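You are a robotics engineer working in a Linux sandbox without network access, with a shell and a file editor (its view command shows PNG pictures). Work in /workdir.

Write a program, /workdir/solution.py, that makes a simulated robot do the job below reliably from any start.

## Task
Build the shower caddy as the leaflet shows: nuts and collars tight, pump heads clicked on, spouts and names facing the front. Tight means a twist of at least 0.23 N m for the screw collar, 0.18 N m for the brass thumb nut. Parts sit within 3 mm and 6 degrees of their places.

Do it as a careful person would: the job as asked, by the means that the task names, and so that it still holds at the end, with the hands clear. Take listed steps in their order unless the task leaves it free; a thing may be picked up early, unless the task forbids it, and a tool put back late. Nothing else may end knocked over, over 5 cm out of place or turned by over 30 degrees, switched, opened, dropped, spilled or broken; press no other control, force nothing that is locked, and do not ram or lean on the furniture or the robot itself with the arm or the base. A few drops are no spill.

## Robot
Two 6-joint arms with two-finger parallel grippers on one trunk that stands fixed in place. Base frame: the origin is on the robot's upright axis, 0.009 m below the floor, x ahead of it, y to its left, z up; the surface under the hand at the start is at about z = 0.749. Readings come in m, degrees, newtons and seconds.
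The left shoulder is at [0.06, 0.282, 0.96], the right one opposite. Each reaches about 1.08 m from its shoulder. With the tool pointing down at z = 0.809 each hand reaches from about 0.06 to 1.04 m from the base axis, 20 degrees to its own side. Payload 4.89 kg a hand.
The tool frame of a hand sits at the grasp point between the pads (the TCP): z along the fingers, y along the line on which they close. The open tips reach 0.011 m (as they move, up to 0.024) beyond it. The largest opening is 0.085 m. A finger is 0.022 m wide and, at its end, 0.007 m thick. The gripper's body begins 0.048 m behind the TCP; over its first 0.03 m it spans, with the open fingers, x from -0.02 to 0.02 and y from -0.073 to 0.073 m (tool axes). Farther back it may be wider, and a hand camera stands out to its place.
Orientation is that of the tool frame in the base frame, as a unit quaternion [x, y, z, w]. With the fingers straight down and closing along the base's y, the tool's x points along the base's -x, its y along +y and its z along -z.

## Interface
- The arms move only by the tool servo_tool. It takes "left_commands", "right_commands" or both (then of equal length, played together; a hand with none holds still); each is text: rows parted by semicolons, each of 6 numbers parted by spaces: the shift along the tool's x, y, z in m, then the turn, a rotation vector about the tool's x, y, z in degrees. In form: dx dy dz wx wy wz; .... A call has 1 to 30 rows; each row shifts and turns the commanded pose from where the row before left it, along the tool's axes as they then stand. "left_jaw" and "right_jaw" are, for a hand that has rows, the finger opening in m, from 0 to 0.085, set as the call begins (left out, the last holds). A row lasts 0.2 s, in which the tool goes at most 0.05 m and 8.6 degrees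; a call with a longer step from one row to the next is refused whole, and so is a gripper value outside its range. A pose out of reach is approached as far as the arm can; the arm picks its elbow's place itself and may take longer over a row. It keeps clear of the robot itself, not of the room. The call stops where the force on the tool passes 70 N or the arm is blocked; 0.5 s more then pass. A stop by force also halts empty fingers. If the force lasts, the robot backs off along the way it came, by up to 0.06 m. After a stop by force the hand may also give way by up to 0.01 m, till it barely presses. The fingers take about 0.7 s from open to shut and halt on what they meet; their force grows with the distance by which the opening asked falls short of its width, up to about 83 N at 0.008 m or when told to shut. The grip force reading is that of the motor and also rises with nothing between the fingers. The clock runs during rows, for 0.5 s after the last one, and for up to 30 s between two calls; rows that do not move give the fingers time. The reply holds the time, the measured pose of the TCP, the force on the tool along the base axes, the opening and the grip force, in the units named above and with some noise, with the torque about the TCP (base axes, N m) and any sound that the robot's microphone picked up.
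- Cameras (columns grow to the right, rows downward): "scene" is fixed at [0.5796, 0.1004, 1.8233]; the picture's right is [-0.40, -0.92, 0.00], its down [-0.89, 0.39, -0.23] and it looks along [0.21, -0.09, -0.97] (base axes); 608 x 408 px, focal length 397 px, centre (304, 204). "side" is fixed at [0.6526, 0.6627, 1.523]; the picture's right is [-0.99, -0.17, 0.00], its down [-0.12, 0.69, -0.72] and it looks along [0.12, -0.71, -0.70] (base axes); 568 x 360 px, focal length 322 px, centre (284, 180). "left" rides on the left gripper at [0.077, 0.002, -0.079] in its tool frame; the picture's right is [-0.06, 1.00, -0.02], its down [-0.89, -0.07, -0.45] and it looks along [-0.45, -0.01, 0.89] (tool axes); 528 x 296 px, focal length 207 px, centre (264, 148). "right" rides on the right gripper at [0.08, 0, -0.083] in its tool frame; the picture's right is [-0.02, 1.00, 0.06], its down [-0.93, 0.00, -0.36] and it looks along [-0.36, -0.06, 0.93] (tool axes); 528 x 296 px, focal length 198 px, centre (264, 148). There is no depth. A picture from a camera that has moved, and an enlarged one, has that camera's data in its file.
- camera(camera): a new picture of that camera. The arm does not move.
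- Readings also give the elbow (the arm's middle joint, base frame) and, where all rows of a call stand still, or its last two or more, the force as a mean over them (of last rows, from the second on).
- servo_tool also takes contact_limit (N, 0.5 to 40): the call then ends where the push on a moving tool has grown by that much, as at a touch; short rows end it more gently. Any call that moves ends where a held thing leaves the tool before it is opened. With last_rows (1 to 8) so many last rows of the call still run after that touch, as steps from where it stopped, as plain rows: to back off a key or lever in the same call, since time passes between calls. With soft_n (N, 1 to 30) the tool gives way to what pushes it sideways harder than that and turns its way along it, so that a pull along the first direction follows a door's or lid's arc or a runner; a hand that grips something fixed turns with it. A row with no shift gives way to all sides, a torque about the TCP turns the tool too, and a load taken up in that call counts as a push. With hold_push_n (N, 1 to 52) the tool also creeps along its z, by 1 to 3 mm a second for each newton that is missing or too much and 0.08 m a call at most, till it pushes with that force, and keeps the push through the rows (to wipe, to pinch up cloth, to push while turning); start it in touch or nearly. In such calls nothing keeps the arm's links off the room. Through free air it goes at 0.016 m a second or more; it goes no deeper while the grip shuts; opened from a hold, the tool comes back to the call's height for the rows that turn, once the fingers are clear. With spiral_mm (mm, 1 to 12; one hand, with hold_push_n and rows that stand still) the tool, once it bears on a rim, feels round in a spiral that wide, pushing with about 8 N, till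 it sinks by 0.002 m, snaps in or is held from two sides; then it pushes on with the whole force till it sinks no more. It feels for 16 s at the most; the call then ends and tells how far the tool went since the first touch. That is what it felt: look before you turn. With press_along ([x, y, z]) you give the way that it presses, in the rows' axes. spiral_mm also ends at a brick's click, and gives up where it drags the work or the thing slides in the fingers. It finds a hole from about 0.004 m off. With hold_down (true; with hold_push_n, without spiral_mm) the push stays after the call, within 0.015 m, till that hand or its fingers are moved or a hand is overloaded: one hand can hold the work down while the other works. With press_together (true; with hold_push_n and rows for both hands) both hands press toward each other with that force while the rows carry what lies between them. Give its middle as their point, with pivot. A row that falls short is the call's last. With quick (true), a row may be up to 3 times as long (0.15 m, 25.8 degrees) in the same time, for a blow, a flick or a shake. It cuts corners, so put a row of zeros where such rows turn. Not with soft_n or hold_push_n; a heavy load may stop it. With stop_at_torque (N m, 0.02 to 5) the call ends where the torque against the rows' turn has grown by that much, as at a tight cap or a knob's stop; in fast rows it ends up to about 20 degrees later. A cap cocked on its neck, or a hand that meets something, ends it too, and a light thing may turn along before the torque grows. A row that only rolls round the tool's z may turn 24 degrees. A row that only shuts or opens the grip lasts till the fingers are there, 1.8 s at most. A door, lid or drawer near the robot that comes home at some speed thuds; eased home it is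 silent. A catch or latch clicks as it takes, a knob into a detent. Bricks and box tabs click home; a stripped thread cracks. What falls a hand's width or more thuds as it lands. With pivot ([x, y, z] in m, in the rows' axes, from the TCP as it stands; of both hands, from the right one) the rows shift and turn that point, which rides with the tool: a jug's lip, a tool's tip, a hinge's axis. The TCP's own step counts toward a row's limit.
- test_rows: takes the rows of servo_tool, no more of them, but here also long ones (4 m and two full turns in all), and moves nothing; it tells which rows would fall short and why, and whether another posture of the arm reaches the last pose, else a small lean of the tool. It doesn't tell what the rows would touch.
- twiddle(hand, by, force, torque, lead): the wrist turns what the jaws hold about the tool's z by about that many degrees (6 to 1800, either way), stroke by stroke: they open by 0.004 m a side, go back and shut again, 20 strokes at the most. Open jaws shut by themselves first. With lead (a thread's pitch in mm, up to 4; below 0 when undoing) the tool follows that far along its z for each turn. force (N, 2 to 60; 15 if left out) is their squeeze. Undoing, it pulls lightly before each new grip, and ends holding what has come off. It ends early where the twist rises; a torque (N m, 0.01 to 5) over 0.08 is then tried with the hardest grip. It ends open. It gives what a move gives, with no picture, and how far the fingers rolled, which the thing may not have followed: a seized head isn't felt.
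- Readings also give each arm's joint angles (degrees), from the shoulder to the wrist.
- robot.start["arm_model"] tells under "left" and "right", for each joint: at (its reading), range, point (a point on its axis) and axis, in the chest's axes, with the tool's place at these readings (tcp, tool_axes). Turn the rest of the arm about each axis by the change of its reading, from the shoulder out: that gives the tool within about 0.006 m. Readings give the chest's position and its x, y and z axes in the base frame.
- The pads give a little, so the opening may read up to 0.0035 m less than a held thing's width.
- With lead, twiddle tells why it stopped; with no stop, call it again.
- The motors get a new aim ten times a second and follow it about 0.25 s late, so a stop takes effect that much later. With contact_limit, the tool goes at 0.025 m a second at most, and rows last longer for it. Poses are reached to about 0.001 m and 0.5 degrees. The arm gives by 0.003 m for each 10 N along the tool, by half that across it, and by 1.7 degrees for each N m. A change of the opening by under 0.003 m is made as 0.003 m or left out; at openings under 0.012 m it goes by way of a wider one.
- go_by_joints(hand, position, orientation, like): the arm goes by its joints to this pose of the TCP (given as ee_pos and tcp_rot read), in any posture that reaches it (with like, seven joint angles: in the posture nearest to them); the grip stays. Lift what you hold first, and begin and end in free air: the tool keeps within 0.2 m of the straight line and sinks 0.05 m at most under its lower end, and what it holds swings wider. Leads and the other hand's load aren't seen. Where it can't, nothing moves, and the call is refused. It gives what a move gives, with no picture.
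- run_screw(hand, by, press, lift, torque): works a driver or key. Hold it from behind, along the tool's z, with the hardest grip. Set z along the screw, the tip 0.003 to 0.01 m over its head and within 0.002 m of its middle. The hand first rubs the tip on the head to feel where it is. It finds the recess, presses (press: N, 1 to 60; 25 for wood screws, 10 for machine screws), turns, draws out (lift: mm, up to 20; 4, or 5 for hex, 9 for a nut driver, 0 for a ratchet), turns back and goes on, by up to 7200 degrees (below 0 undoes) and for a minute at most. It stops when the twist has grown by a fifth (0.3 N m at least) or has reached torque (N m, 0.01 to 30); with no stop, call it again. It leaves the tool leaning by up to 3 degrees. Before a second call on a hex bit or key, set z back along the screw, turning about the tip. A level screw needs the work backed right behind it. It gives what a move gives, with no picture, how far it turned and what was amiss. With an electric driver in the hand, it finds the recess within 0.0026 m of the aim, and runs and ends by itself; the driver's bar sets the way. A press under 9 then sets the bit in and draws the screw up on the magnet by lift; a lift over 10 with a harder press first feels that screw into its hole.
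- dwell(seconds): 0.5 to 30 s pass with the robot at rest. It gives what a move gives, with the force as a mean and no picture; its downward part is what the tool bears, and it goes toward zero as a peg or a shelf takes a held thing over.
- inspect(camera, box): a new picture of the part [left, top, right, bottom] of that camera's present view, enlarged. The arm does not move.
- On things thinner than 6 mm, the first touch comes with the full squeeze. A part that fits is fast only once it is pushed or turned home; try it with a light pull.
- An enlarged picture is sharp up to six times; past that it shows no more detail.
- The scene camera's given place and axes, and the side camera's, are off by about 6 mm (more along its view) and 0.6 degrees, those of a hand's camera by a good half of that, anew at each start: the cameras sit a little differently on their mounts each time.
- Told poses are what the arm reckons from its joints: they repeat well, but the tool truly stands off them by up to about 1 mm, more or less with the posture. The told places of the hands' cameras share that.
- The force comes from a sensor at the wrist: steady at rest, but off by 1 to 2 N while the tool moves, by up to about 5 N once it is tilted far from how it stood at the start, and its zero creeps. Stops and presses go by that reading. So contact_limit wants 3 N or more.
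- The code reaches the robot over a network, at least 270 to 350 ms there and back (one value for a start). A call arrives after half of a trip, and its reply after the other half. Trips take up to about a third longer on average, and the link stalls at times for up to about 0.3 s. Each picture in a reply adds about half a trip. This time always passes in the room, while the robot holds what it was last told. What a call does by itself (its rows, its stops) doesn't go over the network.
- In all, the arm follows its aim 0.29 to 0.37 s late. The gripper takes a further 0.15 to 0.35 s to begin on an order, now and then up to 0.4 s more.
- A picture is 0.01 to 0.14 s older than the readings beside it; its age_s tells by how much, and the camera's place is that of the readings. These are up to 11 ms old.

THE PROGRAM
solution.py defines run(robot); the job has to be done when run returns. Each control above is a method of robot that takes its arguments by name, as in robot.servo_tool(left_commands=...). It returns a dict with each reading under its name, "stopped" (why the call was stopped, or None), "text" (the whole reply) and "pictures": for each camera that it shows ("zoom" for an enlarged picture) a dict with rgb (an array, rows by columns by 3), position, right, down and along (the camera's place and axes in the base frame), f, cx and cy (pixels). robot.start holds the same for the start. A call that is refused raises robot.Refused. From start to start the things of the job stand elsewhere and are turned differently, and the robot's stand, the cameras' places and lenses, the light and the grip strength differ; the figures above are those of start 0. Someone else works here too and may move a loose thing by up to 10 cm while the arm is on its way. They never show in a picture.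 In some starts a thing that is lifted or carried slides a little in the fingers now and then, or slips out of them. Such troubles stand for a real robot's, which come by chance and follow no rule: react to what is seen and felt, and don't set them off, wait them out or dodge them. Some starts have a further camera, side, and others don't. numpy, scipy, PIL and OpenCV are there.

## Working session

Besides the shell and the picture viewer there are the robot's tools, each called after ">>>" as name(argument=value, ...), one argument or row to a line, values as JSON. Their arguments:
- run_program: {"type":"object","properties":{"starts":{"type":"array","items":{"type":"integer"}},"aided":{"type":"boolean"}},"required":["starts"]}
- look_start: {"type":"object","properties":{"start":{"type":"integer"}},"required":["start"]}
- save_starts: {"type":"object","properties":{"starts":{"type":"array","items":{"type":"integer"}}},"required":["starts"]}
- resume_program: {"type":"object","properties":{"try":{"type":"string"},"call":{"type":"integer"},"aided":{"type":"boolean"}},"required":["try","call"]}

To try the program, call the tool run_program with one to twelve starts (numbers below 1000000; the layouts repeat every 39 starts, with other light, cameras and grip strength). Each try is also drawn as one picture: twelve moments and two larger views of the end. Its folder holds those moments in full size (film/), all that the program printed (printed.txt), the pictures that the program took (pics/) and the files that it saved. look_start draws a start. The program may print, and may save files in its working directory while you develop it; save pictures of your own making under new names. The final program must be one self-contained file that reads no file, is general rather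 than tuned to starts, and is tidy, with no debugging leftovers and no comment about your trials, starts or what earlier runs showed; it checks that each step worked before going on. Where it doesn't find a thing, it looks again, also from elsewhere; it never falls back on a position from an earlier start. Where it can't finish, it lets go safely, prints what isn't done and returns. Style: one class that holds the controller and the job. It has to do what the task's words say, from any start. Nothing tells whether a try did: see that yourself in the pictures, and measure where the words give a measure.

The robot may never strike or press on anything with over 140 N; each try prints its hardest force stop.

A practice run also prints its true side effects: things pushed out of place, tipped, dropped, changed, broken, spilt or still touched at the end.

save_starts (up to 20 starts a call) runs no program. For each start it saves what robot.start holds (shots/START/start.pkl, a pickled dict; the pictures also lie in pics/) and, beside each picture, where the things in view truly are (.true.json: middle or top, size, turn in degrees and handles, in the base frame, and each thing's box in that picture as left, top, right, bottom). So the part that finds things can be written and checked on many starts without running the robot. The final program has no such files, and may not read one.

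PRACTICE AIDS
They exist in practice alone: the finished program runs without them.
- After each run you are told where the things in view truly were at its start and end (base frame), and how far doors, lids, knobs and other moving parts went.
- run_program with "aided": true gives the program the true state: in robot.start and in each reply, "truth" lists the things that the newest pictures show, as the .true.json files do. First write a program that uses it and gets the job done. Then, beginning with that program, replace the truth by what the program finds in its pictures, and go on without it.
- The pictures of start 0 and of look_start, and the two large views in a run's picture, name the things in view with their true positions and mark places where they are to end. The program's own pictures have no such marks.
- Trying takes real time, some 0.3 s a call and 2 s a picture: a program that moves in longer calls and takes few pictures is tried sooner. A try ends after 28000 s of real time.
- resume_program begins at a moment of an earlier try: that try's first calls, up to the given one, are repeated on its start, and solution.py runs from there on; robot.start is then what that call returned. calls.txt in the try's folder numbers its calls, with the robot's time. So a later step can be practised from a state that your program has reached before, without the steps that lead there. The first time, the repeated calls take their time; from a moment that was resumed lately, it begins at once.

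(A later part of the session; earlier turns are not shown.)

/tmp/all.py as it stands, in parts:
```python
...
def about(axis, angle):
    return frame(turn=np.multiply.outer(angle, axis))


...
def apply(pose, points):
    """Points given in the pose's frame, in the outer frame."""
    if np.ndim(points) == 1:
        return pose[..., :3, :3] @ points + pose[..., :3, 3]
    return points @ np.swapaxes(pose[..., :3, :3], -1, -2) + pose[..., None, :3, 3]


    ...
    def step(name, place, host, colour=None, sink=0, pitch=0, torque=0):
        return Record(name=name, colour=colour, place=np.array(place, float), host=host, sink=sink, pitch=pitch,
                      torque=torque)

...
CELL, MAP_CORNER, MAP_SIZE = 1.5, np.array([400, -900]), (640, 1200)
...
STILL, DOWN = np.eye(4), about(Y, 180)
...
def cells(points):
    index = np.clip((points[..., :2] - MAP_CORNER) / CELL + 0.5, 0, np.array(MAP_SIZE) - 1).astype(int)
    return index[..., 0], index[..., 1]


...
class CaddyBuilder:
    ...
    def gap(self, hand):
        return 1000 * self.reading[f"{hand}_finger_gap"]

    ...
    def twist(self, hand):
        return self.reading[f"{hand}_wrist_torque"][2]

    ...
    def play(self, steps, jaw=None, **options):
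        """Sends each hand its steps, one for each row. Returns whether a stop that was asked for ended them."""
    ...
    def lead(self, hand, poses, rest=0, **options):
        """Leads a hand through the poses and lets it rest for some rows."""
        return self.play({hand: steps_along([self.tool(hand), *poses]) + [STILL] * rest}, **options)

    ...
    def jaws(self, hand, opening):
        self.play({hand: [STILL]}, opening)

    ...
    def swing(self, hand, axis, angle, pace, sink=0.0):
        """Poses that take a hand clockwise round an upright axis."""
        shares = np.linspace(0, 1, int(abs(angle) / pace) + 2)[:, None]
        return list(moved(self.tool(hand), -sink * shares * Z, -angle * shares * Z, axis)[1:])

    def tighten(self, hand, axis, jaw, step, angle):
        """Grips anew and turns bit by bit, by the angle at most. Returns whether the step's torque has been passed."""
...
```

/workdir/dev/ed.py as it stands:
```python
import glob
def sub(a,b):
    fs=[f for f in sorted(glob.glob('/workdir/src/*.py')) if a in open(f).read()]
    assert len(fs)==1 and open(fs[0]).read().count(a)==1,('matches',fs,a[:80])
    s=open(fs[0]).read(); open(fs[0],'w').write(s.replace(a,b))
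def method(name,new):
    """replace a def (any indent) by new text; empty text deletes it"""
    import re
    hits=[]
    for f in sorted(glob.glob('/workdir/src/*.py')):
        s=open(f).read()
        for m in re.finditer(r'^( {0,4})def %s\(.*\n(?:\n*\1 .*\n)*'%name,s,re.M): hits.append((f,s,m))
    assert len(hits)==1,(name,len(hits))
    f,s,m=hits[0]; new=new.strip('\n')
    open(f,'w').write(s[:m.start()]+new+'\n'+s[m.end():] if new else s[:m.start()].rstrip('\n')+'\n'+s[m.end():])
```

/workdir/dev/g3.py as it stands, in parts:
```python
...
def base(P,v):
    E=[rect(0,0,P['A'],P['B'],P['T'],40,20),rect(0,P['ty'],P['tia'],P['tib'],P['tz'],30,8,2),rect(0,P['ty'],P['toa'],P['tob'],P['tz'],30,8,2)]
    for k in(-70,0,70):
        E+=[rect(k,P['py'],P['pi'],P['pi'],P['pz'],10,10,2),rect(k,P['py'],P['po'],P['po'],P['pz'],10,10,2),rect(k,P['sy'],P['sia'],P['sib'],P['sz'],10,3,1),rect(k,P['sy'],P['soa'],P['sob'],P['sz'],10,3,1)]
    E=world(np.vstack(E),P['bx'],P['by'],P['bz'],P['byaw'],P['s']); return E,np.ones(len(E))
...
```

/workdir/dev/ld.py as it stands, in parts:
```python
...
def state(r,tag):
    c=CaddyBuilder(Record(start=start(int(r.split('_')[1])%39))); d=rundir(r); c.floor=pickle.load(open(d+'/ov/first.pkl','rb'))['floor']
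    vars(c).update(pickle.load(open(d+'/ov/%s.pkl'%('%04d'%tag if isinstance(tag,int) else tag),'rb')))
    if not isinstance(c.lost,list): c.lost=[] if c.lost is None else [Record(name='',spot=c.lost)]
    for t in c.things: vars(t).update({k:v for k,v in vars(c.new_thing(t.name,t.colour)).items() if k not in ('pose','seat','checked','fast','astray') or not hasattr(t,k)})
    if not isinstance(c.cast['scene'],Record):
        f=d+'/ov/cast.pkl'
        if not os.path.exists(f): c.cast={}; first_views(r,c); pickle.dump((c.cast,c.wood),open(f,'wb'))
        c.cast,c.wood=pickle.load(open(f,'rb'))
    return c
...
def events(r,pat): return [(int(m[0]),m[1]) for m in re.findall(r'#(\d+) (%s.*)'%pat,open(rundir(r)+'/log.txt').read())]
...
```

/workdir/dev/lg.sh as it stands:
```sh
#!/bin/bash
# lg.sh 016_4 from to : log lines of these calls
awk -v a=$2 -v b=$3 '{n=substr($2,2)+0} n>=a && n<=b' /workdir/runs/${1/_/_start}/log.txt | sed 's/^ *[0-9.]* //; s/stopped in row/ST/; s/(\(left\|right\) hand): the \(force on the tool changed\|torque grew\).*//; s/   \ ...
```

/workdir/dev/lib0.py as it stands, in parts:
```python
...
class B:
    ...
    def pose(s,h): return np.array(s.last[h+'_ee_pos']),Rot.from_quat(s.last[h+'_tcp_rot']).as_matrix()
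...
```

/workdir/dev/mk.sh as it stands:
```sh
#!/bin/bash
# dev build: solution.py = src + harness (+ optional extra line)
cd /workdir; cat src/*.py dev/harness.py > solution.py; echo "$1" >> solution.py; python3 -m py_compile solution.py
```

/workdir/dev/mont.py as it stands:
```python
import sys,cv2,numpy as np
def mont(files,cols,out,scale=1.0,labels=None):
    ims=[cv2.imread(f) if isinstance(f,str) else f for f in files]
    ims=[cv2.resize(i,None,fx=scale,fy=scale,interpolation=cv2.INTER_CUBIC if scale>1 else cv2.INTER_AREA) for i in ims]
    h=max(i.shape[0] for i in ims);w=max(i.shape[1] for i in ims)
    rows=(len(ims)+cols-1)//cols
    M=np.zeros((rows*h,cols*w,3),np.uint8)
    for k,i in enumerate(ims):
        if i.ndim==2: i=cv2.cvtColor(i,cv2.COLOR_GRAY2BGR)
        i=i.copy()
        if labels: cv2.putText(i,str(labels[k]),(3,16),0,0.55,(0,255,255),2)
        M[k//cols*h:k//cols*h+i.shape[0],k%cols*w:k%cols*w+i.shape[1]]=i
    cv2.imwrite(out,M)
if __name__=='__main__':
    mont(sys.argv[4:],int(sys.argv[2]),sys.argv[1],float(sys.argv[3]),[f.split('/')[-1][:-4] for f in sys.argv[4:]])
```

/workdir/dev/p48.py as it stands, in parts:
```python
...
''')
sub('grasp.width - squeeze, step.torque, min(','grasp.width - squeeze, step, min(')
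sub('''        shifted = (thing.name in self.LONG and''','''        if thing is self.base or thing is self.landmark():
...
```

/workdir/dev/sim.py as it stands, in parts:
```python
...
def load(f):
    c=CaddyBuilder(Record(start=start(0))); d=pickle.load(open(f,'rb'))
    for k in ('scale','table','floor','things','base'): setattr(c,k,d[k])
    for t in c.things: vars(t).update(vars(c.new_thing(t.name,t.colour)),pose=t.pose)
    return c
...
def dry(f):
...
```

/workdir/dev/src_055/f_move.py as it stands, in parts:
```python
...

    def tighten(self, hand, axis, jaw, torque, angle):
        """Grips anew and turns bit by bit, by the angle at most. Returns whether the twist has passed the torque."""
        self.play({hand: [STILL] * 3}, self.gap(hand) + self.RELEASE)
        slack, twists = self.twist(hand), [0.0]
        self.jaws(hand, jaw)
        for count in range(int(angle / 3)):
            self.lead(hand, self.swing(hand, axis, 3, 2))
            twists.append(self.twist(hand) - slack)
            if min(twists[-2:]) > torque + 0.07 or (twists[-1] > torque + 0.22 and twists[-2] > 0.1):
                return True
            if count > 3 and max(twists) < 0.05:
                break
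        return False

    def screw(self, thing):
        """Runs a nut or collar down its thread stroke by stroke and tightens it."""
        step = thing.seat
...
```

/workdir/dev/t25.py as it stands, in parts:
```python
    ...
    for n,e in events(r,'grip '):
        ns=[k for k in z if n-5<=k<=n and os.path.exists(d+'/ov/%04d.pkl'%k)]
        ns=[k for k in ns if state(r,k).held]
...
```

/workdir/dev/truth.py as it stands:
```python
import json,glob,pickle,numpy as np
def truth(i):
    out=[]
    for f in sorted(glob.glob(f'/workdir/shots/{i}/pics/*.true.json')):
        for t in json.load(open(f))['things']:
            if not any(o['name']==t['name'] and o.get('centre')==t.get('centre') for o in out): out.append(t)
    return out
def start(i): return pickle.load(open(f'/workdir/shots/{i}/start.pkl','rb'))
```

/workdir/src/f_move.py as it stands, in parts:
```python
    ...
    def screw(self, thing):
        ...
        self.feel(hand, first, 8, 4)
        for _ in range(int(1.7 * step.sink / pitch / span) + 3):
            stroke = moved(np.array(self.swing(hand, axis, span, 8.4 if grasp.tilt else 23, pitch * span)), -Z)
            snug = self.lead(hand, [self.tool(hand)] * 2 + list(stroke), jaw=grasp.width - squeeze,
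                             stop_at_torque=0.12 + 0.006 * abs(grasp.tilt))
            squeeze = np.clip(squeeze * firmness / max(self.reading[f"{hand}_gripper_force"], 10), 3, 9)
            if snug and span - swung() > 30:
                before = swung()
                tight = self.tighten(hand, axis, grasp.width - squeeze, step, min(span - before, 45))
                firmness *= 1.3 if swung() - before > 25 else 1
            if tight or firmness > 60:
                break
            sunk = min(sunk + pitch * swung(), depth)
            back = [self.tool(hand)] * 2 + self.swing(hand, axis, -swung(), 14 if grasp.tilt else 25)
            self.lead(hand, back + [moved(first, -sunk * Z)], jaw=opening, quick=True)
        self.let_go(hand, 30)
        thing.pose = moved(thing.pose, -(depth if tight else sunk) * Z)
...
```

```bash
cd /workdir/dev; ./lg.sh 056_228 5 62 130
```

```text
#5 l 3 [743.3 243.9 891.9] F [0. -0.2 1.3] T 0.04 0.01 0.04 gap 38.8 0 e82 s162
#6 l 4 conta=8 [743.2 244.1 878.9] F [-0.2 0.1 0.7] T 0.0 -0.02 0.03 gap 38.8 0 e83 s162
#6 feel False [0.2 0. -0.3]
#7 l 16 stop_=0.12 left_=0.0261 [743.5 244.3 876.5] F [1.3 0.5 4.2] T 0.05 -0.06 0.04 gap 29.2 17 e83 s-138
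#8 l 16 quick=1 left_=0.0376 [742.9 244.3 875.4] F [-0.3 -0.3 0.4] T 0.03 -0.04 0.03 gap 37.7 0 e83 s162
#9 l 16 stop_=0.12 left_=0.0243 [742.1 244.5 873. ] F [1. -0.3 3.1] T -0.06 -0.05 0.04 gap 29.2 31 e83 s-138
#10 l 16 quick=1 left_=0.0376 [743.4 244. 874.2] F [0.2 0.1 -0.6] T 0.01 0.03 0.02 gap 38.4 0 e82 s163
#11 l 16 stop_=0.12 left_=0.0252 [742.6 243.9 872.4] F [0.1 0. 1.9] T 0.03 -0.03 0.05 gap 29.2 24 e84 s-68 ST 15 
#12 l 3 left_=0.0372 [743.3 244.3 872.3] F [-0.6 0.3 1.1] T -0.04 -0.08 0.02 gap 37.7 0 e83 s-66
#13 l 1 left_=0.0248 [743.3 244.3 872.4] F [-0.6 0.5 1.1] T -0.07 -0.07 0.02 gap 29.2 31 e83 s-66
#14 l 1 [743.6 244.3 872. ] F [-1.4 -0.2 7.5] T 0.03 -0.01 0.05 gap 29.2 30 e83 s-66
#15 l 2 [743.4 244.1 871.9] F [0.9 0.8 6.6] T 0.0 0.08 0.03 gap 29.2 31 e83 s-69
#16 l 2 [743.5 243.9 871.9] F [0.2 0.2 7.8] T 0.09 0.08 0.03 gap 29.2 31 e83 s-72
#17 l 2 [743.8 243.9 871.8] F [-1.1 -0.3 9.1] T 0.09 0.18 0.03 gap 29.2 31 e83 s-75
#18 l 2 [743.6 244.1 871.8] F [-0.2 -0.1 6.4] T 0.01 0.07 0.04 gap 29.2 31 e83 s-78
#19 l 2 [743.5 244. 871.8] F [1. 0.4 6.8] T 0.09 0.04 0.06 gap 29.2 31 e83 s-81
#20 l 1 [743.5 244.1 871.9] F [0.6 -0.4 0.8] T 0.11 0.06 0.06 gap 29.2 31 e83 s-81
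#20 TIGHT False grip 31 0.02 0.03 0.03 0.03 0.04 0.06
#21 l 13 quick=1 left_=0.0376 [742.4 244.4 876.8] F [-0.1 0.3 0.1] T -0.04 -0.03 0.0 gap 37.7 0 e83 s162
#22 l 16 stop_=0.12 left_=0.0248 [742.4 244.2 876.6] F [-1.6 -0.5 1.1] T 0.03 0.05 0.0 gap 29.2 32 e82 s157 ST 4 
#23 l 3 left_=0.0372 [742.8 244.6 876.7] F [0. 0. 0.8] T -0.01 0.01 0.03 gap 37.7 0 e83 s157
#24 l 1 left_=0.0257 [742.8 244.6 876.7] F [0. 0. 0.8] T -0.01 0.0 0.03 gap 29.2 25 e83 s157
#25 l 1 [742.8 243.7 875.9] F [-0.7 -1. 5. ] T 0.01 -0.15 0.02 gap 29.2 25 e83 s157
#26 l 2 [742.6 243.8 875.4] F [-0.1 -0.5 6.7] T -0.09 0.07 0.05 gap 29.2 24 e83 s154
#27 l 2 [742.9 244.3 875.4] F [-2.2 -1.7 8.4] T 0.04 0.12 0.05 gap 29.2 25 e83 s152
#28 l 2 [742.8 244. 875.3] F [-0.1 -1.4 7.7] T -0.13 0.04 0.04 gap 29.2 24 e83 s148
#29 l 2 [742.7 243.9 875.2] F [-0.2 -0.6 7. ] T -0.17 0.03 0.04 gap 29.2 24 e83 s146
#30 l 2 [742.6 243.9 875.2] F [0. -0.8 5.2] T -0.12 -0.02 0.04 gap 29.2 24 e83 s143
#31 l 1 [742.5 244.3 875.9] F [-1.1 -1.7 0.6] T -0.2 -0.06 0.06 gap 29.2 24 e83 s142
#31 TIGHT False grip 24 0.03 0.05 0.05 0.04 0.04 0.04
#32 l 4 quick=1 left_=0.0376 [742.9 244.5 876.6] F [-0.5 0.7 0.1] T -0.08 -0.05 0.01 gap 37.7 0 e83 s162
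#33 l 16 stop_=0.12 left_=0.0257 [743.4 244.7 875.9] F [0.7 0.7 0.3] T 0.21 -0.07 -0.21 gap 29.9 28 e83 s159 ST 4 
#34 l 3 left_=0.0379 [743.2 244.3 875.8] F [0. -0.6 0. ] T 0.08 -0.01 0.02 gap 38.1 0 e83 s159
#35 l 1 left_=0.026 [743.2 244.3 875.8] F [0. -0.4 0.1] T 0.05 -0.01 0.02 gap 29.9 23 e83 s159
#36 l 1 [743. 243.8 875. ] F [-1.8 -0.3 8.6] T 0.02 0.08 0.05 gap 29.9 24 e83 s159
#37 l 2 [743.2 243.9 874.7] F [-1.8 0.2 9.3] T 0.03 0.05 0.03 gap 29.9 23 e83 s156
#38 l 2 [743.2 243.8 874.6] F [-1.2 -0.2 7.8] T 0.03 0.06 0.04 gap 29.9 24 e83 s153
#39 l 2 [743.2 243.7 874.6] F [-1.3 -0.5 6.4] T 0.05 0.0 0.05 gap 29.9 24 e83 s150
#40 l 2 [743.2 243.7 874.6] F [-0.1 -0.6 6. ] T 0.07 0.12 0.05 gap 29.9 24 e83 s147
#41 l 2 [743.2 243.9 874.5] F [-0.9 -1.7 6.1] T 0.04 -0.13 0.04 gap 29.9 24 e83 s144
#42 l 1 [743.2 243.9 875.2] F [-0.4 -0.7 0.3] T 0.09 -0.05 0.02 gap 29.9 23 e83 s144
#42 TIGHT False grip 23 0.02 0.03 0.04 0.05 0.05 0.04
#43 l 4 quick=1 left_=0.0376 [743.3 244.3 876.6] F [0. -0.5 0. ] T 0.08 0.02 0.02 gap 38.1 0 e83 s162
#44 l 16 stop_=0.12 left_=0.026 [742.8 244.4 876.5] F [-1.1 0.7 1.9] T 0.24 0.13 -0.03 gap 29.9 23 e83 s158 ST 4 
#45 l 3 left_=0.0379 [742.9 243.5 876.6] F [-0.3 0.3 0.1] T -0.05 -0.03 0.01 gap 38.1 0 e83 s158
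#46 l 1 left_=0.0255 [742.9 243.5 876.6] F [-0.1 0.5 0.3] T -0.1 0.0 0.02 gap 29.9 31 e83 s158
#47 l 1 [743.8 243.5 876. ] F [1. -0.3 7.3] T -0.06 0.03 0.05 gap 29.9 32 e83 s158
#48 l 2 [744. 243.8 875.9] F [-0.4 -0.9 8.1] T -0.02 -0.04 0.06 gap 29.9 32 e83 s155
#49 l 2 [743.7 243.2 875.5] F [-0.1 -0.5 6.7] T -0.17 -0.03 0.08 gap 29.9 31 e83 s152
#50 l 2 [743.5 243.8 875.6] F [0.5 -1.8 6.5] T -0.03 0.15 0.06 gap 29.9 31 e83 s149
#51 l 2 [743.6 243. 875.3] F [0.2 -0.9 7.1] T -0.07 0.13 0.04 gap 29.9 32 e83 s146
#52 l 2 [743.7 243.6 875.4] F [-0.1 -1.9 6.7] T -0.03 0.09 0.05 gap 29.9 32 e83 s143
#53 l 2 [743.7 243.2 875.4] F [0.3 -1.9 8.2] T 0.06 0.16 0.05 gap 29.9 31 e83 s141
#54 l 2 [743.3 243.4 875.5] F [-0.3 -1.3 6. ] T -0.07 0.06 0.05 gap 29.9 31 e83 s138
#55 l 2 [743.4 243.1 875.3] F [-0.8 -2.2 8.6] T 0.03 0.07 0.06 gap 29.9 31 e83 s134
#56 l 2 [743.3 243.2 875.3] F [-0.3 -1.9 6.1] T 0.03 0.04 0.04 gap 29.9 31 e83 s131
#57 l 2 [743.5 243.4 875.6] F [-0.2 -1.3 5.9] T -0.04 0.1 0.05 gap 29.9 31 e83 s128
#58 l 2 [743.3 243.3 875.5] F [-0.2 -1.4 5.8] T -0.03 0.12 0.04 gap 29.9 32 e83 s125
#59 l 2 [743.1 243.2 875.5] F [-0.8 -1.7 5.8] T 0.01 0.04 0.05 gap 29.9 31 e83 s122
#60 l 2 [743.5 243.4 875.3] F [-1.4 -3. 6. ] T 0.06 0.14 0.06 gap 29.9 32 e83 s119
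#61 l 2 [743.2 243.3 875.4] F [-0.5 -2. 6.6] T 0.01 0.12 0.04 gap 29.9 32 e83 s116
#62 l 2 [743. 243.1 875.3] F [-0.8 -2.1 5.3] T 0.07 0.03 0.06 gap 29.9 32 e83 s113
```

```bash
cd /workdir/dev; grep -E "TIGHT|stop_" ../runs/056_start228/log.txt | cut -c1-175 | tail -12; ls ../runs/056_start228/film; python3 - <<'E'
import cv2,glob,numpy as np
fs=sorted(glob.glob('/workdir/runs/056_start228/film/*.png'))
ims=[cv2.imread(f)[120:340,100:400] for f in fs[:12]]
for im,f in zip(ims,fs): cv2.putText(im,f.split('/')[-1][:-4],(4,16),0,.5,(0,255,255),1)
cv2.imwrite('/workdir/view/a.png',np.vstack([np.hstack(ims[i:i+4]) for i in (0,4,8)]))
E
cd ../runs; for d in 035_start124 047_start202 054_start218 054_start219 055_start226; do grep -E "TIGHT" $d/log.txt | tail -3 | cut -d' ' -f4- | cut -c1-90; echo; done
```

```text
 985.7 #7   . l 16 stop_=0.12 left_=0.0261 [743.5 244.3 876.5] F [1.3 0.5 4.2] T 0.05 -0.06 0.04 gap 29.2 17 e83 s-138
 994.9 #9   . l 16 stop_=0.12 left_=0.0243 [742.1 244.5 873. ] F [ 1.  -0.3  3.1] T -0.06 -0.05 0.04 gap 29.2 31 e83 s-138
1003.5 #11   . l 16 stop_=0.12 left_=0.0252 [742.6 243.9 872.4] F [0.1 0.  1.9] T 0.03 -0.03 0.05 gap 29.2 24 e84 s-68 stopped in row 15 (left hand): the torque grew by the am
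1016.4 #20 TIGHT False grip 31 0.02 0.03 0.03 0.03 0.04 0.06
1022.5 #22   . l 16 stop_=0.12 left_=0.0248 [742.4 244.2 876.6] F [-1.6 -0.5  1.1] T 0.03 0.05 0.0 gap 29.2 32 e82 s157 stopped in row 4 (left hand): the torque grew by the am
1035.3 #31 TIGHT False grip 24 0.03 0.05 0.05 0.04 0.04 0.04
1039.6 #33   . l 16 stop_=0.12 left_=0.0257 [743.4 244.7 875.9] F [0.7 0.7 0.3] T 0.21 -0.07 -0.21 gap 29.9 28 e83 s159 stopped in row 4 (left hand): the torque grew by the am
1053.0 #42 TIGHT False grip 23 0.02 0.03 0.04 0.05 0.05 0.04
1057.0 #44   . l 16 stop_=0.12 left_=0.026 [742.8 244.4 876.5] F [-1.1  0.7  1.9] T 0.24 0.13 -0.03 gap 29.9 23 e83 s158 stopped in row 4 (left hand): the torque grew by the a
1083.7 #63 TIGHT False grip 32 0.01 0.06 0.08 0.06 0.04 0.05 0.05 0.05 0.06 0.04 0.05 0.04 0.05 0.06 0.04 0.06
1089.1 #65   . l 16 stop_=0.12 left_=0.0255 [743.1 244.6 875.1] F [-0.4 -1.   1.4] T 0.07 0.02 -0.2 gap 29.2 27 e83 s106 stopped in row 6 (left hand): the torque grew by the a
1102.3 #74 TIGHT False grip 31 0.01 0.04 0.06 0.05 0.04 0.05
00_0s.png
01_25s.png
02_97s.png
03_145s.png
04_189s.png
05_298s.png
06_406s.png
07_564s.png
08_710s.png
09_880s.png
10_1207s.png
11_1287s.png
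TIGHT True grip 26 -0.12 0.26 0.09 0.19 0.34
TIGHT True grip 26 0.04 0.01 0.39 0.37
True grip 21 0.02 0.01 0.32 0.3 0.35 0.36

True grip 24 -0.03 -0.02 0.39 0.31
True grip 21 -0.07 -0.02 0.19 0.13 0.03 0.06 0.27 0.33
True grip 18 0.0 0.0 0.37 0.39

True grip 24 -0.06 -0.06 0.18 0.1 0.09 0.36 0.4
True grip 29 -0.05 -0.04 0.38 0.34
True grip 30 0.03 0.01 0.42 0.35

TIGHT True grip 28 0.08 0.4 0.58
True grip 22 -0.04 -0.06 0.33 0.25 0.18 0.12 0.38 0.45
True grip 27 -0.07 0.0 0.39 0.51

TIGHT True grip 22 -0.01 -0.01 0.25 0.26 0.19 0.14 0.32 0.39
TIGHT True grip 29 0.03 0.04 0.38 0.63
TIGHT True grip 24 0.01 0.02 0.17 0.48
```

View /workdir/view/a.png

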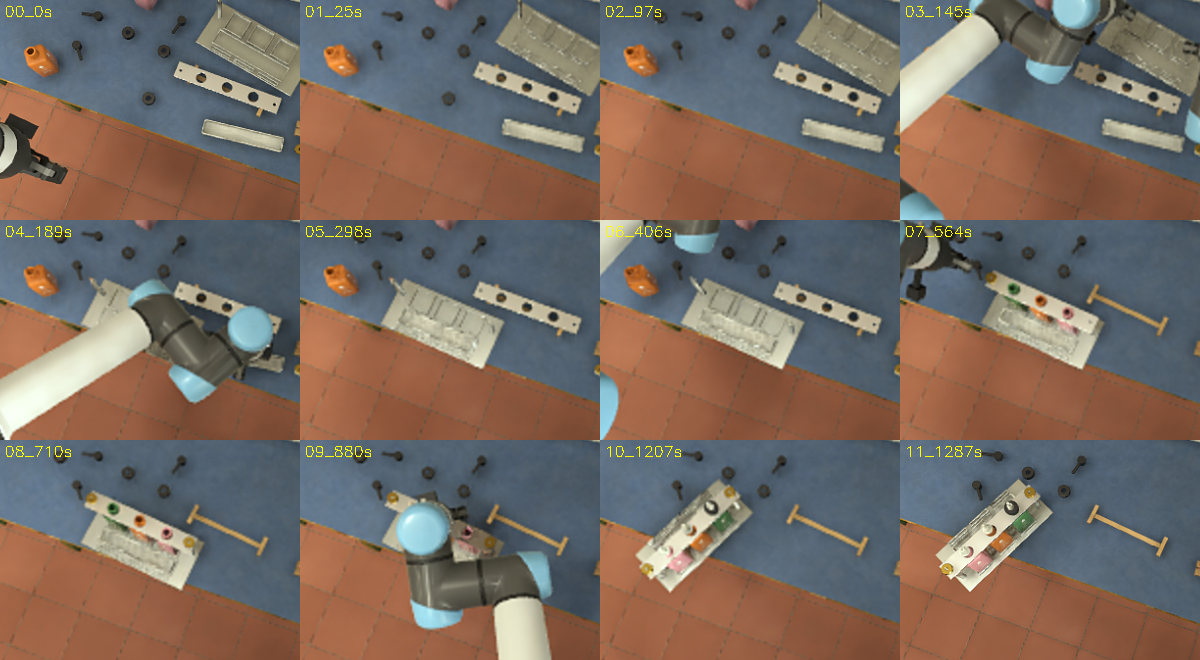

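```bash
cd /workdir/dev; cat > t57.py <<'E'
from ld import *
out=[]
for d in sorted(glob.glob('../runs/0[2-5]*_start*')):
    r=d.split('/')[-1].replace('start','')
    if r[:3] not in ('025','028','030','033','035','038','047','050','054','055'): continue
    sc=events(r,'SCREW')
    if len(sc)<5: continue
    n=sc[2][0]; tags=sorted(int(f[-8:-4]) for f in glob.glob(d+'/ov/[0-9]*.pkl')); tag=max(t for t in tags if t<=n)
    s=pickle.load(open(d+'/ov/%04d.pkl'%tag,'rb')); fl=pickle.load(open(d+'/ov/first.pkl','rb'))['floor']; b=s['base']
    on=fl>s['table']-20; sd=CELL*(ndimage.distance_transform_edt(on)-ndimage.distance_transform_edt(~on))
    cs=apply(b.pose,s['scale']*np.array([(-142,-66,0),(142,-66,0)]))
    tw=[float(e.replace(']','').split()[-1]) for k,e in events(r,'FOLLOW') if k>sc[0][0]]
    out.append((sd[cells(cs)].min(),r,sd[cells(cs)].round(),min(tw)))
for o in sorted(out,key=lambda o:o[0]):
    if o[0]<25 or o[3]<-1.5: print(*o[1:],int(o[1][4:])%39)
print(len(out))
E
python3 t57.py
```

```text
038_177 [  4. -23.] -0.2 21
055_228 [  6. -22.] -28.7 33
028_25 [-20. -12.] -0.2 25
038_181 [ -8. -16.] -0.1 25
028_72 [  2. -16.] -0.1 33
054_220 [ -9. -12.] 0.0 25
025_49 [141. 138.] -2.6 10
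025_29 [162. 208.] -7.5 29
035_124 [212. 164.] -11.2 7
047_202 [206. 164.] -3.6 7
028_18 [191. 165.] -6.4 18
033_82 [200. 232.] -7.4 4
030_24 [202. 229.] -2.8 24
69
```

```bash
cd /workdir/dev; cat > p49.py <<'E'
from ed import *
method('tighten','''    def tighten(self, hand, axis, jaw, torque, angle):
        """Grips anew and turns bit by bit, by the angle at most. Returns whether the twist has passed the torque."""
        self.play({hand: [STILL] * 3}, self.gap(hand) + self.RELEASE)
        slack, twists = self.twist(hand), [0.0]
        self.jaws(hand, jaw)
        for count in range(int(angle / 3)):
            self.lead(hand, self.swing(hand, axis, 3, 2))
            twists.append(self.twist(hand) - slack)
            # The readings scatter: the fewer of them are taken together, the wider is the margin.
            if (np.mean(twists[-4:]) > torque + 0.04 or min(twists[-2:]) > torque + 0.07
                    or twists[-1] > torque + 0.22 and twists[-2] > 0.1):
                return True
            if count > 3 and max(twists) < 0.05:
                break
        return False
''')
sub('grasp.width - squeeze, step, min(','grasp.width - squeeze, step.torque, min(')
E
python3 p49.py
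./mk.sh 'def run(robot):
    c = resumed(robot,"055_228",447); c.steps = c.steps[:13]; CaddyBuilder.first_look = CaddyBuilder.bring_base = lambda s: None; c.build()'
```

```text
(no output)
```

>>> resume_program(
  try="055_start228",
  call=447,
)

```text
start 228: the program ran to its end; ended at 1215 s after 108 calls; force stops 0; side effects: none; picture: runs/057_start228/film.png
truly, at the start (base frame, m): caddy base middle [0.952, -0.009, 0.795], turned -97.0 degrees; green caddy bottle middle [1.053, 0.269, 0.792], turned -64.0 degrees; dip tube pump middle [0.908, -0.232, 0.81], turned -132.0 degrees; green name plate middle [0.83, -0.296, 0.753], turned 100.0 degrees; orange caddy bottle middle [0.704, 0.432, 0.792], turned 135.0 degrees; dip tube pump middle [0.918, -0.283, 0.81], turned 129.0 degrees; orange name plate middle [0.84, -0.356, 0.753], turned -81.0 degrees; pink caddy bottle middle [0.96, 0.291, 0.792], turned 86.0 degrees; dip tube pump middle [0.928, -0.334, 0.81], turned -66.0 degrees; pink name plate middle [0.815, -0.202, 0.753], turned -81.0 degrees; lock plate middle [0.831, 0.013, 0.749], turned -87.0 degrees; white drip tray middle [0.741, -0.067, 0.743], turned -79.0 degrees; screw collar middle [0.731, 0.172, 0.741], turned -42.0 degrees; pump head middle [0.864, 0.395, 0.743], turned -164.0 degrees; screw collar middle [0.86, 0.293, 0.741], turned -98.0 degrees; pump head middle [0.928, 0.187, 0.743], turned -98.0 degrees
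truly, at the end (base frame, m): caddy base middle [0.716, 0.186, 0.795], turned -112.0 degrees; green caddy bottle middle [0.765, 0.237, 0.799], turned -113.0 degrees; dip tube pump middle [0.764, 0.237, 0.825], turned -128.0 degrees; green name plate middle [0.83, -0.296, 0.753], turned 100.0 degrees; orange caddy bottle middle [0.74, 0.176, 0.799], turned 67.0 degrees; dip tube pump middle [0.741, 0.176, 0.825], turned 145.0 degrees; orange name plate middle [0.84, -0.356, 0.753], turned -81.0 degrees; pink caddy bottle middle [0.716, 0.115, 0.799], turned 67.0 degrees; dip tube pump middle [0.716, 0.115, 0.825], turned -40.0 degrees; pink name plate middle [0.815, -0.202, 0.753], turned -81.0 degrees; lock plate middle [0.74, 0.177, 0.837], turned -112.0 degrees; white drip tray middle [0.694, 0.194, 0.749], turned -112.0 degrees; screw collar middle [0.765, 0.237, 0.855], turned 171.0 degrees; pump head middle [0.864, 0.395, 0.743], turned -164.0 degrees; screw collar middle [0.74, 0.176, 0.855], turned 163.0 degrees; pump head middle [0.928, 0.187, 0.743], turned -98.0 degrees
The caddy is built.
```

```bash
cd /workdir/dev; grep -E "TIGHT|FOLLOW" ../runs/057_start228/log.txt | cut -c1-150
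cat > mc2.py <<'E'
# dry runs on saved first looks, base as it was and reversed; prints failures and steep leans only
from sim import *
import sim
def job(a):
    f,flip=a; old=sim.load
    def ld_(f):
        c=old(f)
        if flip: c.base.pose=c.base.pose@about(Z,180)
        return c
    sim.load=ld_
    try: r=dry(f)
    except Exception as e: r='!!EXC %r'%e
    sim.load=old
    return '%s %d %s'%(f.split('/')[2],flip,r)
if __name__=='__main__':
    fs=[f for p in sys.argv[2:] for f in sorted(glob.glob('../runs/%s*/ov/first.pkl'%p))]
    for r in mp.Pool(int(os.environ.get('NP',2))).imap(job,[(f,int(k)) for f in fs for k in sys.argv[1]]): print(r,flush=True)
E
time python3 mc2.py 01 055_start231 055_start233
```

```text
1014.0 #18 TIGHT True grip 24 0.01 0.03 0.31 0.27 0.33 0.41
1022.2 #23 FOLLOW [-12.4   3.3   0. ] [ 0.  0. -9.]
1102.0 #57 TIGHT True grip 25 0.01 0.07 0.44 0.46
1110.0 #62 FOLLOW [1.9 1.8 0. ] [-0.   0.  -4.5]
1197.4 #100 TIGHT True grip 30 -0.01 -0.01 0.37 0.24 0.29 0.26
1204.8 #105 FOLLOW [9.1 1.2 0. ] [-0.   0.  -7.2]
055_start231 0 231 t666 cpu57 (886,-5,92) bas:r-10(26) [span 820 spin 89] [span 824 spin 89] [span 820 spin 89] HAUL[-15, -15]^33(860,0,-104) (860,0,-104) tra:r-5(4) bot:l-25(13) bot:l-15(9) bot:l-20(11) pla:r-15(16) nut:l-10(7) ~l-15/150 nut:r0(0) ~r0/300 pum:r-30(17) pum:r-20(11) pum:r-15(8) col:l-15(12) ~l-20/140 col:r-15(13) ~r-25/140 col:l-20(16) ~r0/300 hea:l-15(13) hea:l-20(10) hea:r-20(10) nam:r0(12) nam:l-20(14) nam:r0(27) nam:l-20(19) nam:r-20(19)
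055_start231 1 231 t628 cpu28 (886,-5,-88) HAUL[-10, -10]^0(852,-20,-104) (852,-20,-104) tra:r0(2) bot:l-25(13) bot:l-15(10) bot:l-20(12) pla:r-15(12) nut:l-10(7) ~l-15/150 nut:r0(0) ~r0/300 pum:r-30(15) pum:r-20(11) pum:r-10(5) col:l-15(12) ~l-20/140 col:r-15(12) ~r-25/160 col:l-25(17) ~r0/300 hea:l-15(13) hea:l-20(11) hea:r-20(10) nam:r0(12) nam:l-20(14) nam:r0(27) nam:l-30(24) nam:r-20(19)
055_start233 0 233 t524 cpu24 (894,-134,-97) (894,-134,-97) tra:r0(3) bot:r-35(18) bot:r-30(15) bot:r-50(35) pla:r30(19) nut:l-30(15) ~l-45/120 nut:r-5(3) ~r0/300 pum:r-25(14) pum:r-20(10) pum:r-15(8) col:r-35(23) ~r-25/120 col:r-15(12) ~r-20/150 col:r-10(9) ~r0/300 hea:r-35(18) hea:r-15(8) hea:r-10(5) nam:r-15(8) nam:r0(22) nam:r-15(17) nam:r10(13) nam:r-15(17)
055_start233 1 233 t559 cpu25 (894,-134,83) bas:r0(15) (900,-120,-104) tra:r0(2) bot:r-35(18) bot:r-30(15) bot:r-50(35) pla:r25(18) nut:l-35(18) ~r-40/100 nut:r0(0) ~r0/300 pum:r-30(15) pum:r-20(10) pum:r-15(8) col:r-35(23) ~r-30/110 col:r-15(12) ~r-20/140 col:r-10(9) ~r0/300 hea:r-35(18) hea:r-20(10) hea:r-10(5) nam:r-15(8) nam:r0(22) nam:r-15(17) nam:r10(13) nam:r-15(17)
real	1m18.587s
user	2m12.342s
sys	0m2.489s
```

```bash
cd /workdir/dev; nohup python3 mc2.py 1 028 030 033 035 036 038 047 050 054 055 > mc2_flip.txt 2>&1 &
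sleep 570; wc -l /workdir/dev/mc2_flip.txt
```

```text
40 /workdir/dev/mc2_flip.txt
```

```bash
cd /workdir; sed -n 1,178p src/e_look.py
```

```text
# ---------------------------------------------------------------- the job

class CaddyBuilder:
    """Finds the kit, brings the base within reach and puts the parts on in the leaflet's order."""

    APPROACH, RELEASE = 14, 8
    TRIES = 6
    COLOURS = ("green", "orange", "pink")
    MOVABLE = ("tray", "bottle", "nut", "collar", "head")
    LONG = ("tray", "plate")
    PARK = ((420, 600, 1100), 0, 0)
    LOOKOUTS = (((660, 170, 1080), 0, -8), ((780, 480, 1050), -50, -5), ((520, 520, 1100), -15, 0))

    def __init__(self, robot):
        self.robot = robot
        self.reading, self.tools, self.snapped = None, {}, False
        self.note(robot.start)
        self.lens = {camera: robot.start["pictures"][camera] for camera in ("scene", *HANDS)}
        self.mount = {hand: inverse(self.tool(hand)) @ camera_pose(self.lens[hand]) for hand in HANDS}
        self.fix = {camera: np.eye(4) for camera in self.lens}
        self.cast, self.wood = {}, None
        self.scale = 1.0
        self.table = 740.0
        self.floor = np.full(MAP_SIZE, self.table, np.float32)
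        self.things = []
        self.base = None
        self.held = None
        self.lost = []
        self.strength = 7.0
        self.grasps = {}
        self.steps = leaflet(self.COLOURS)

    # ------------------------------------------------------------ readings and pictures

    def note(self, reply):
        self.reading = reply
        self.snapped |= any("heard" in line and "snap" in line for line in reply["text"].splitlines())
        for hand in HANDS:
            turn = np.degrees(Rotation.from_quat(reply[f"{hand}_tcp_rot"]).as_rotvec())
            self.tools[hand] = frame(1000 * np.array(reply[f"{hand}_ee_pos"]), turn)

    def tool(self, hand):
        return self.tools[hand]

    def gap(self, hand):
        return 1000 * self.reading[f"{hand}_finger_gap"]

    def force(self, hand):
        return np.array(self.reading[f"{hand}_contact_force"])

    def twist(self, hand):
        return self.reading[f"{hand}_wrist_torque"][2]

    def enlarge(self, camera, box):
        return self.robot.inspect(camera=camera, box=[int(edge) for edge in box])["pictures"]["zoom"]

    def develop(self, camera, picture):
        """Makes a view with the camera's true place, the fingers before it and the camera's colour cast taken out."""
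        view = new_view(camera, picture)
        view.pose = view.told @ self.fix[camera]
        if camera in HANDS:
            view.tool = view.told @ inverse(self.mount[camera])
            view.blockers = [(finger_shape(self.gap(camera)), view.tool)]
        if camera not in self.cast:
            pixels = project(view, np.mgrid[680:1050:8, -450:450:8, :1].reshape(3, -1).T + self.table * Z)
            tones = sample(view.tone, pixels[within(view, pixels)])
            blue = np.median(tones[tones[:, 0] < np.percentile(tones[:, 0], 30) + 0.08], axis=0)
            grey = commonest(tones[tones[:, 2] > blue[2], :2], blue[:2] + (0.39, 0))
            self.cast[camera] = Record(grey=np.float32((*grey, blue[2])), blue=blue[:2] - grey)
            if camera == "scene":
                self.wood = commonest(tones[:, :2] - grey, (0.54, 0.08))
        view.tone, view.blue, view.wood = view.tone - self.cast[camera].grey, self.cast[camera].blue, self.wood
        table = length(view.tone[::3, ::3, :2] - view.blue) < 0.06
        if table.mean() > 0.03:
            view.tone[..., 2] -= np.median(view.tone[::3, ::3, 2][table])
        return view

    def overview(self, camera):
        """All that a camera sees, twice enlarged."""
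        high, wide = np.array(self.lens[camera]["rgb"].shape[:2]) // 2
        tiles = [[self.enlarge(camera, (x, y, x + wide, y + high)) for x in (0, wide)] for y in (0, high)]
        whole = np.vstack([np.hstack([tile["rgb"] for tile in row]) for row in tiles])
        return camera, dict(tiles[0][0], rgb=whole)

    def close_up(self, hand, points, margin):
        """A hand camera's picture, enlarged as far as it still shows the points with a margin."""
        lens = self.lens[hand]
        local = apply(inverse(self.tool(hand) @ self.mount[hand] @ self.fix[hand]), points)
        depth = np.maximum(local[:, 2:], 40)
        size = np.array(lens["rgb"].shape[1::-1])
        low = np.maximum((lens["f"] * (local[:, :2] - margin) / depth).min(0) + size / 2, 0)
        high = np.minimum((lens["f"] * (local[:, :2] + margin) / depth).max(0) + size / 2, size)
        half = np.floor(size / 2 * np.clip(((high - low) / size).max(), 1 / 6, 1))
        middle = np.clip(np.round((low + high) / 2), half, size - half)
        view = self.develop(hand, self.enlarge(hand, (*(middle - half), *(middle + half))))
        self.tools[hand] = view.tool
        return view

    def survey(self):
        """Overviews by both hands from the lookouts, after one by the scene camera with the arms clear."""
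        pictures = []
        for lookout in self.LOOKOUTS:
            self.station_both(*lookout)
            pictures += [self.overview(hand) for hand in HANDS]
        self.station_both(*self.PARK)
        return [self.develop(*picture) for picture in [self.overview("scene"), *pictures]]

    # ------------------------------------------------------------ finding things

    def new_thing(self, name, colour=None):
        shape = np.array(SHAPES[name], float) * np.r_[[self.scale] * 8, 1]
        corners = np.vstack(hulls(shape))
        middle = (corners.min(0) + corners.max(0)) / 2 * (1, 1, 0.1 if name == "base" else 1)
        return Record(name=name, kind=KINDS[name], colour=colour or KINDS[name].colour, shape=shape,
                      hulls=hulls(shape), corners=corners, middle=middle, pose=None, seat=None, fast=False,
                      checked=False, astray=False, slack=self.APPROACH,
                      radius=length((corners - middle) * (1, 1, 0.3)).max())

    def resting(self, thing, astray=False):
        """The ways in which a thing may rest on the table, with its middle over the origin."""
        poses = [frame((self.table + level * self.scale) * Z) for level in thing.kind.stands[:1 + astray]]
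        for turn in thing.kind.lies if astray else ():
            lowest = apply(frame(turn=turn), thing.corners)[:, 2].min()
            poses.append(frame((self.table - lowest) * Z, turn))
        return [moved(pose, -apply(pose, thing.middle) * (1, 1, 0)) for pose in poses]

    def others(self, *but):
        return [thing for thing in self.things if not any(thing is other for other in but)]

    def explained(self, view, colour):
        """The pixels of the fingers and of the known things that show in a colour."""
        alike = ("brass", "orange") if colour == "brass" else (colour,)
        known = [outline for thing in self.things if thing.colour in alike
                 for outline in silhouette(view, thing, thing.pose)]
        known += [project(view, apply(place, hull)) for shape, place in view.blockers for hull in hulls(shape)]
        return fill(np.zeros(view.size[::-1], np.uint8), known, 1)

    def unexplained(self, view, colour):
        """A view without the edges, and the patches of a colour, that known things or the leaflet account for."""
        known = np.zeros_like(view.grain)
        for thing in self.things:
            found = seen_edges(view, thing.shape, thing.pose, self.screens(thing, thing.pose, 30), 2)
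            pixels, normals = edge_pixels(view, found, thing.pose)
            np.add.at(known, tuple(np.round(pixels).astype(int).T[::-1]), doubled(normals))
        known = cv2.GaussianBlur(known, (0, 0), 1.5)
        alike = np.minimum(30 * length(known), 1) * np.clip(7 * (unit(view.grain) * unit(known)).sum(-1) - 5.5, 0, 1)
        square = np.float32(view.centre + [(0, 0), (99, 0), (99, 99), (0, 99)])
        ground = np.float32(ground_plan(np.array([sight(view, pixel, self.table * Z) for pixel in square])))
        top = cv2.warpPerspective(np.uint8(self.table_top()), cv2.getPerspectiveTransform(ground, square), view.size)
        rest = shade(view, colour) & top & (1 - self.explained(view, colour))
        view = heeding(view, (1 - alike) * (0.4 + 0.6 * top if colour == "light" else 1))
        view.masks = {**view.masks, colour: rest} if colour == "light" else view.masks
        return view

    def table_top(self):
        return abs(self.floor - self.table - 24) < 25

    def blobs(self, view, thing):
        """The middle pixel and the half extent of each patch of the thing's colour that nothing known explains."""
        explained = cv2.dilate(self.explained(view, thing.colour), np.ones((7, 7)))
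        mask = cv2.morphologyEx(shade(view, thing.colour) & (1 - explained), cv2.MORPH_OPEN, np.ones((3, 3)))
        _, _, stats, middles = cv2.connectedComponentsWithStats(mask)
        top, least = self.table_top(), max(0.15 * np.prod(np.sort(np.ptp(thing.corners, axis=0))[:2]), 40)
        for (_, _, wide, high, area), pixel in zip(stats[1:], middles[1:]):
            point = sight(view, pixel, (self.table + thing.middle[2]) * Z)
            size = pixel_size(view, point)
            if 500 < point[0] < 1170 and top[cells(point)] and least < area * size ** 2 < 40 * thing.radius ** 2 + 9000:
                yield pixel, max(max(wide, high) * size, thing.astray * np.ptp(thing.corners, axis=0).max()) / 2

    def match(self, view, thing, rest, pixel, reach):
        """The best score and pose of a thing that rests so near a pixel, whichever way it is turned."""
        middle = sight(view, pixel, apply(rest, thing.middle))
        sides = thing.kind.sides * (2 if thing.name == "name" else 1) if rest[2, 2] > 0.9 else 1
        poses = frame(middle * (1, 1, 0)) @ about(Z, np.arange(0, 360 / sides, 10 if sides > 2 else 6)) @ rest
        return sweep(view, thing, poses, np.clip(reach, 15, 200))
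```

```bash
cd /workdir/dev; for i in $(seq 56); do pgrep -f mc2.py >/dev/null || break; sleep 10; done; wc -l mc2_flip.txt; grep '!!' mc2_flip.txt | cut -c1-420
```

```text
80 mc2_flip.txt
028_start24 1 !!EXC AttributeError("'Fake' object has no attribute 'inspect'")
028_start25 1 !!EXC AttributeError("'Fake' object has no attribute 'inspect'")
028_start48 1 48 t443 cpu55 (916,-26,93) (916,-26,93) tra:l45(51) bot:l-35(19) bot:l-20(12) bot:l-10(8) pla:r-15(22) nut:r-5(3) ~r0/300 nut:l-5(4) ~l0/300 pum:r-15(8) pum:r-20(10) pum:r-25(13) col:l-30(19) ~r0/300 col:r-15(12) ~r-20/140 col:l-15(12) ~l-15/150 hea:l-35(18) hea:l25(20) hea:l20(16) !!no hand can bring the name to its seat !!no hand can bring the name to its seat !!no hand can bring the name to its seat
028_start6 1 !!EXC AttributeError("'Fake' object has no attribute 'inspect'")
028_start69 1 !!EXC AttributeError("'Fake' object has no attribute 'inspect'")
028_start72 1 !!EXC AttributeError("'Fake' object has no attribute 'inspect'")
030_start24 1 !!EXC AttributeError("'Fake' object has no attribute 'inspect'")
030_start32 1 !!EXC AttributeError("'Fake' object has no attribute 'inspect'")
033_start81 1 !!EXC AttributeError("'Fake' object has no attribute 'inspect'")
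035_start131 1 131 t456 cpu81 (904,24,75) HAUL[-10, 0]^0(900,20,82) (900,20,82) tra:r35(28) bot:l-20(11) bot:l-10(6) bot:l-5(4) pla:l40(46) nut:l-20(11) ~r0/300 nut:l-5(3) ~l0/300 pum:r-15(8) pum:r-20(12) pum:r-30(18) col:r-10(9) ~r0/300 col:l-10(11) ~l-15/150 col:l-10(9) ~l0/300 hea:l20(18) hea:l15(14) hea:l-10(5) !!no hand can bring the name to its seat !!no hand can bring the name to its seat !!no hand can bring t
036_start103 1 !!EXC AttributeError("'Fake' object has no attribute 'inspect'")
036_start104 1 104 t308 cpu44 (835,-38,83) (835,-38,83) tra:r-5(10) bot:l-25(14) bot:l0(0) !!no bottle is to be seen pla:r-15(22) !!no nut is to be seen !!no nut is to be seen pum:r0(25) pum:r-5(3) pum:r-15(33) col:r0(8) ~r0/300 !!no hand can get at the collar !!no collar is to be seen hea:r5(12) hea:l-40(61) hea:r40(41) hea:r0(2) !!no hand can get at the head !!no hand can bring the name to its seat !!no hand can br
036_start139 1 !!EXC AttributeError("'Fake' object has no attribute 'inspect'")
038_start140 1 140 t517 cpu119 (969,-118,98) HAUL[-30, -15]^0(964,-120,84) [span 817 spin -24] HAUL[-30, -5]^0(956,-120,84) [span 817 spin -24] (956,-120,84) !!no hand can bring the tray to its seat bot:l-50(36) bot:l-50(26) bot:l-35(18) pla:r30(22) nut:r-5(3) ~r0/300 nut:l-25(14) ~l-40/120 pum:r-15(8) pum:r-20(11) pum:r-30(15) col:r-35(22) ~r0/300 col:r-20(14) ~r-15/130 col:r-25(17) ~r-30/120 hea:l-10(5) hea:r-10(13
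038_start177 1 !!EXC AttributeError("'Fake' object has no attribute 'inspect'")
038_start178 1 !!EXC AttributeError("'Fake' object has no attribute 'inspect'")
038_start181 1 !!EXC AttributeError("'Fake' object has no attribute 'inspect'")
047_start201 1 !!EXC AttributeError("'Fake' object has no attribute 'inspect'")
047_start203 1 !!EXC AttributeError("'Fake' object has no attribute 'inspect'")
047_start204 1 204 t453 cpu55 (916,-26,93) (916,-26,93) tra:r45(48) bot:l-35(19) bot:l-20(12) bot:l-15(8) pla:r-15(22) nut:r-5(3) ~r0/300 nut:l-5(4) ~l0/300 pum:r-15(8) pum:r-20(10) pum:r-25(14) col:l-30(19) ~r0/300 col:r-15(12) ~r-20/140 col:l-15(12) ~l-15/150 hea:l-35(18) hea:l25(20) hea:l20(16) !!no hand can bring the name to its seat !!no hand can bring the name to its seat !!no hand can bring the name to its sea
047_start205 1 !!EXC AttributeError("'Fake' object has no attribute 'inspect'")
050_start217 1 !!EXC AttributeError("'Fake' object has no attribute 'inspect'")
054_start218 1 218 t466 cpu79 (968,-118,98) HAUL[-20, -15]^0(924,-100,91) (924,-100,91) tra:r35(32) bot:l-45(29) bot:l-35(20) bot:l-25(13) pla:l50(66) nut:r0(2) ~r0/300 nut:l-15(8) ~l-25/150 pum:r-15(8) pum:r-15(8) pum:r-20(12) col:r-35(22) ~r0/300 col:r-20(16) ~r-10/160 col:r-15(14) ~r-20/130 hea:r-35(34) hea:l30(30) hea:l20(27) !!no hand can bring the name to its seat !!no hand can bring the name to its seat !!no h
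054_start219 1 219 t448 cpu47 (903,-26,101) (903,-26,101) tra:l40(27) bot:l-30(21) bot:l-20(13) bot:l-10(5) pla:l-15(20) nut:r-5(4) ~r0/300 nut:l-15(8) ~l0/300 pum:r-15(8) pum:r-20(10) pum:r-20(12) col:l-30(19) ~r0/300 col:l-20(14) ~r-15/150 col:l-10(9) ~l0/300 hea:r-10(12) hea:l25(20) hea:l15(17) !!no hand can bring the name to its seat !!no hand can bring the name to its seat !!no hand can bring the name to its sea
054_start220 1 !!EXC AttributeError("'Fake' object has no attribute 'inspect'")
055_start227 1 !!EXC AttributeError("'Fake' object has no attribute 'inspect'")
055_start228 1 !!EXC AttributeError("'Fake' object has no attribute 'inspect'")
```

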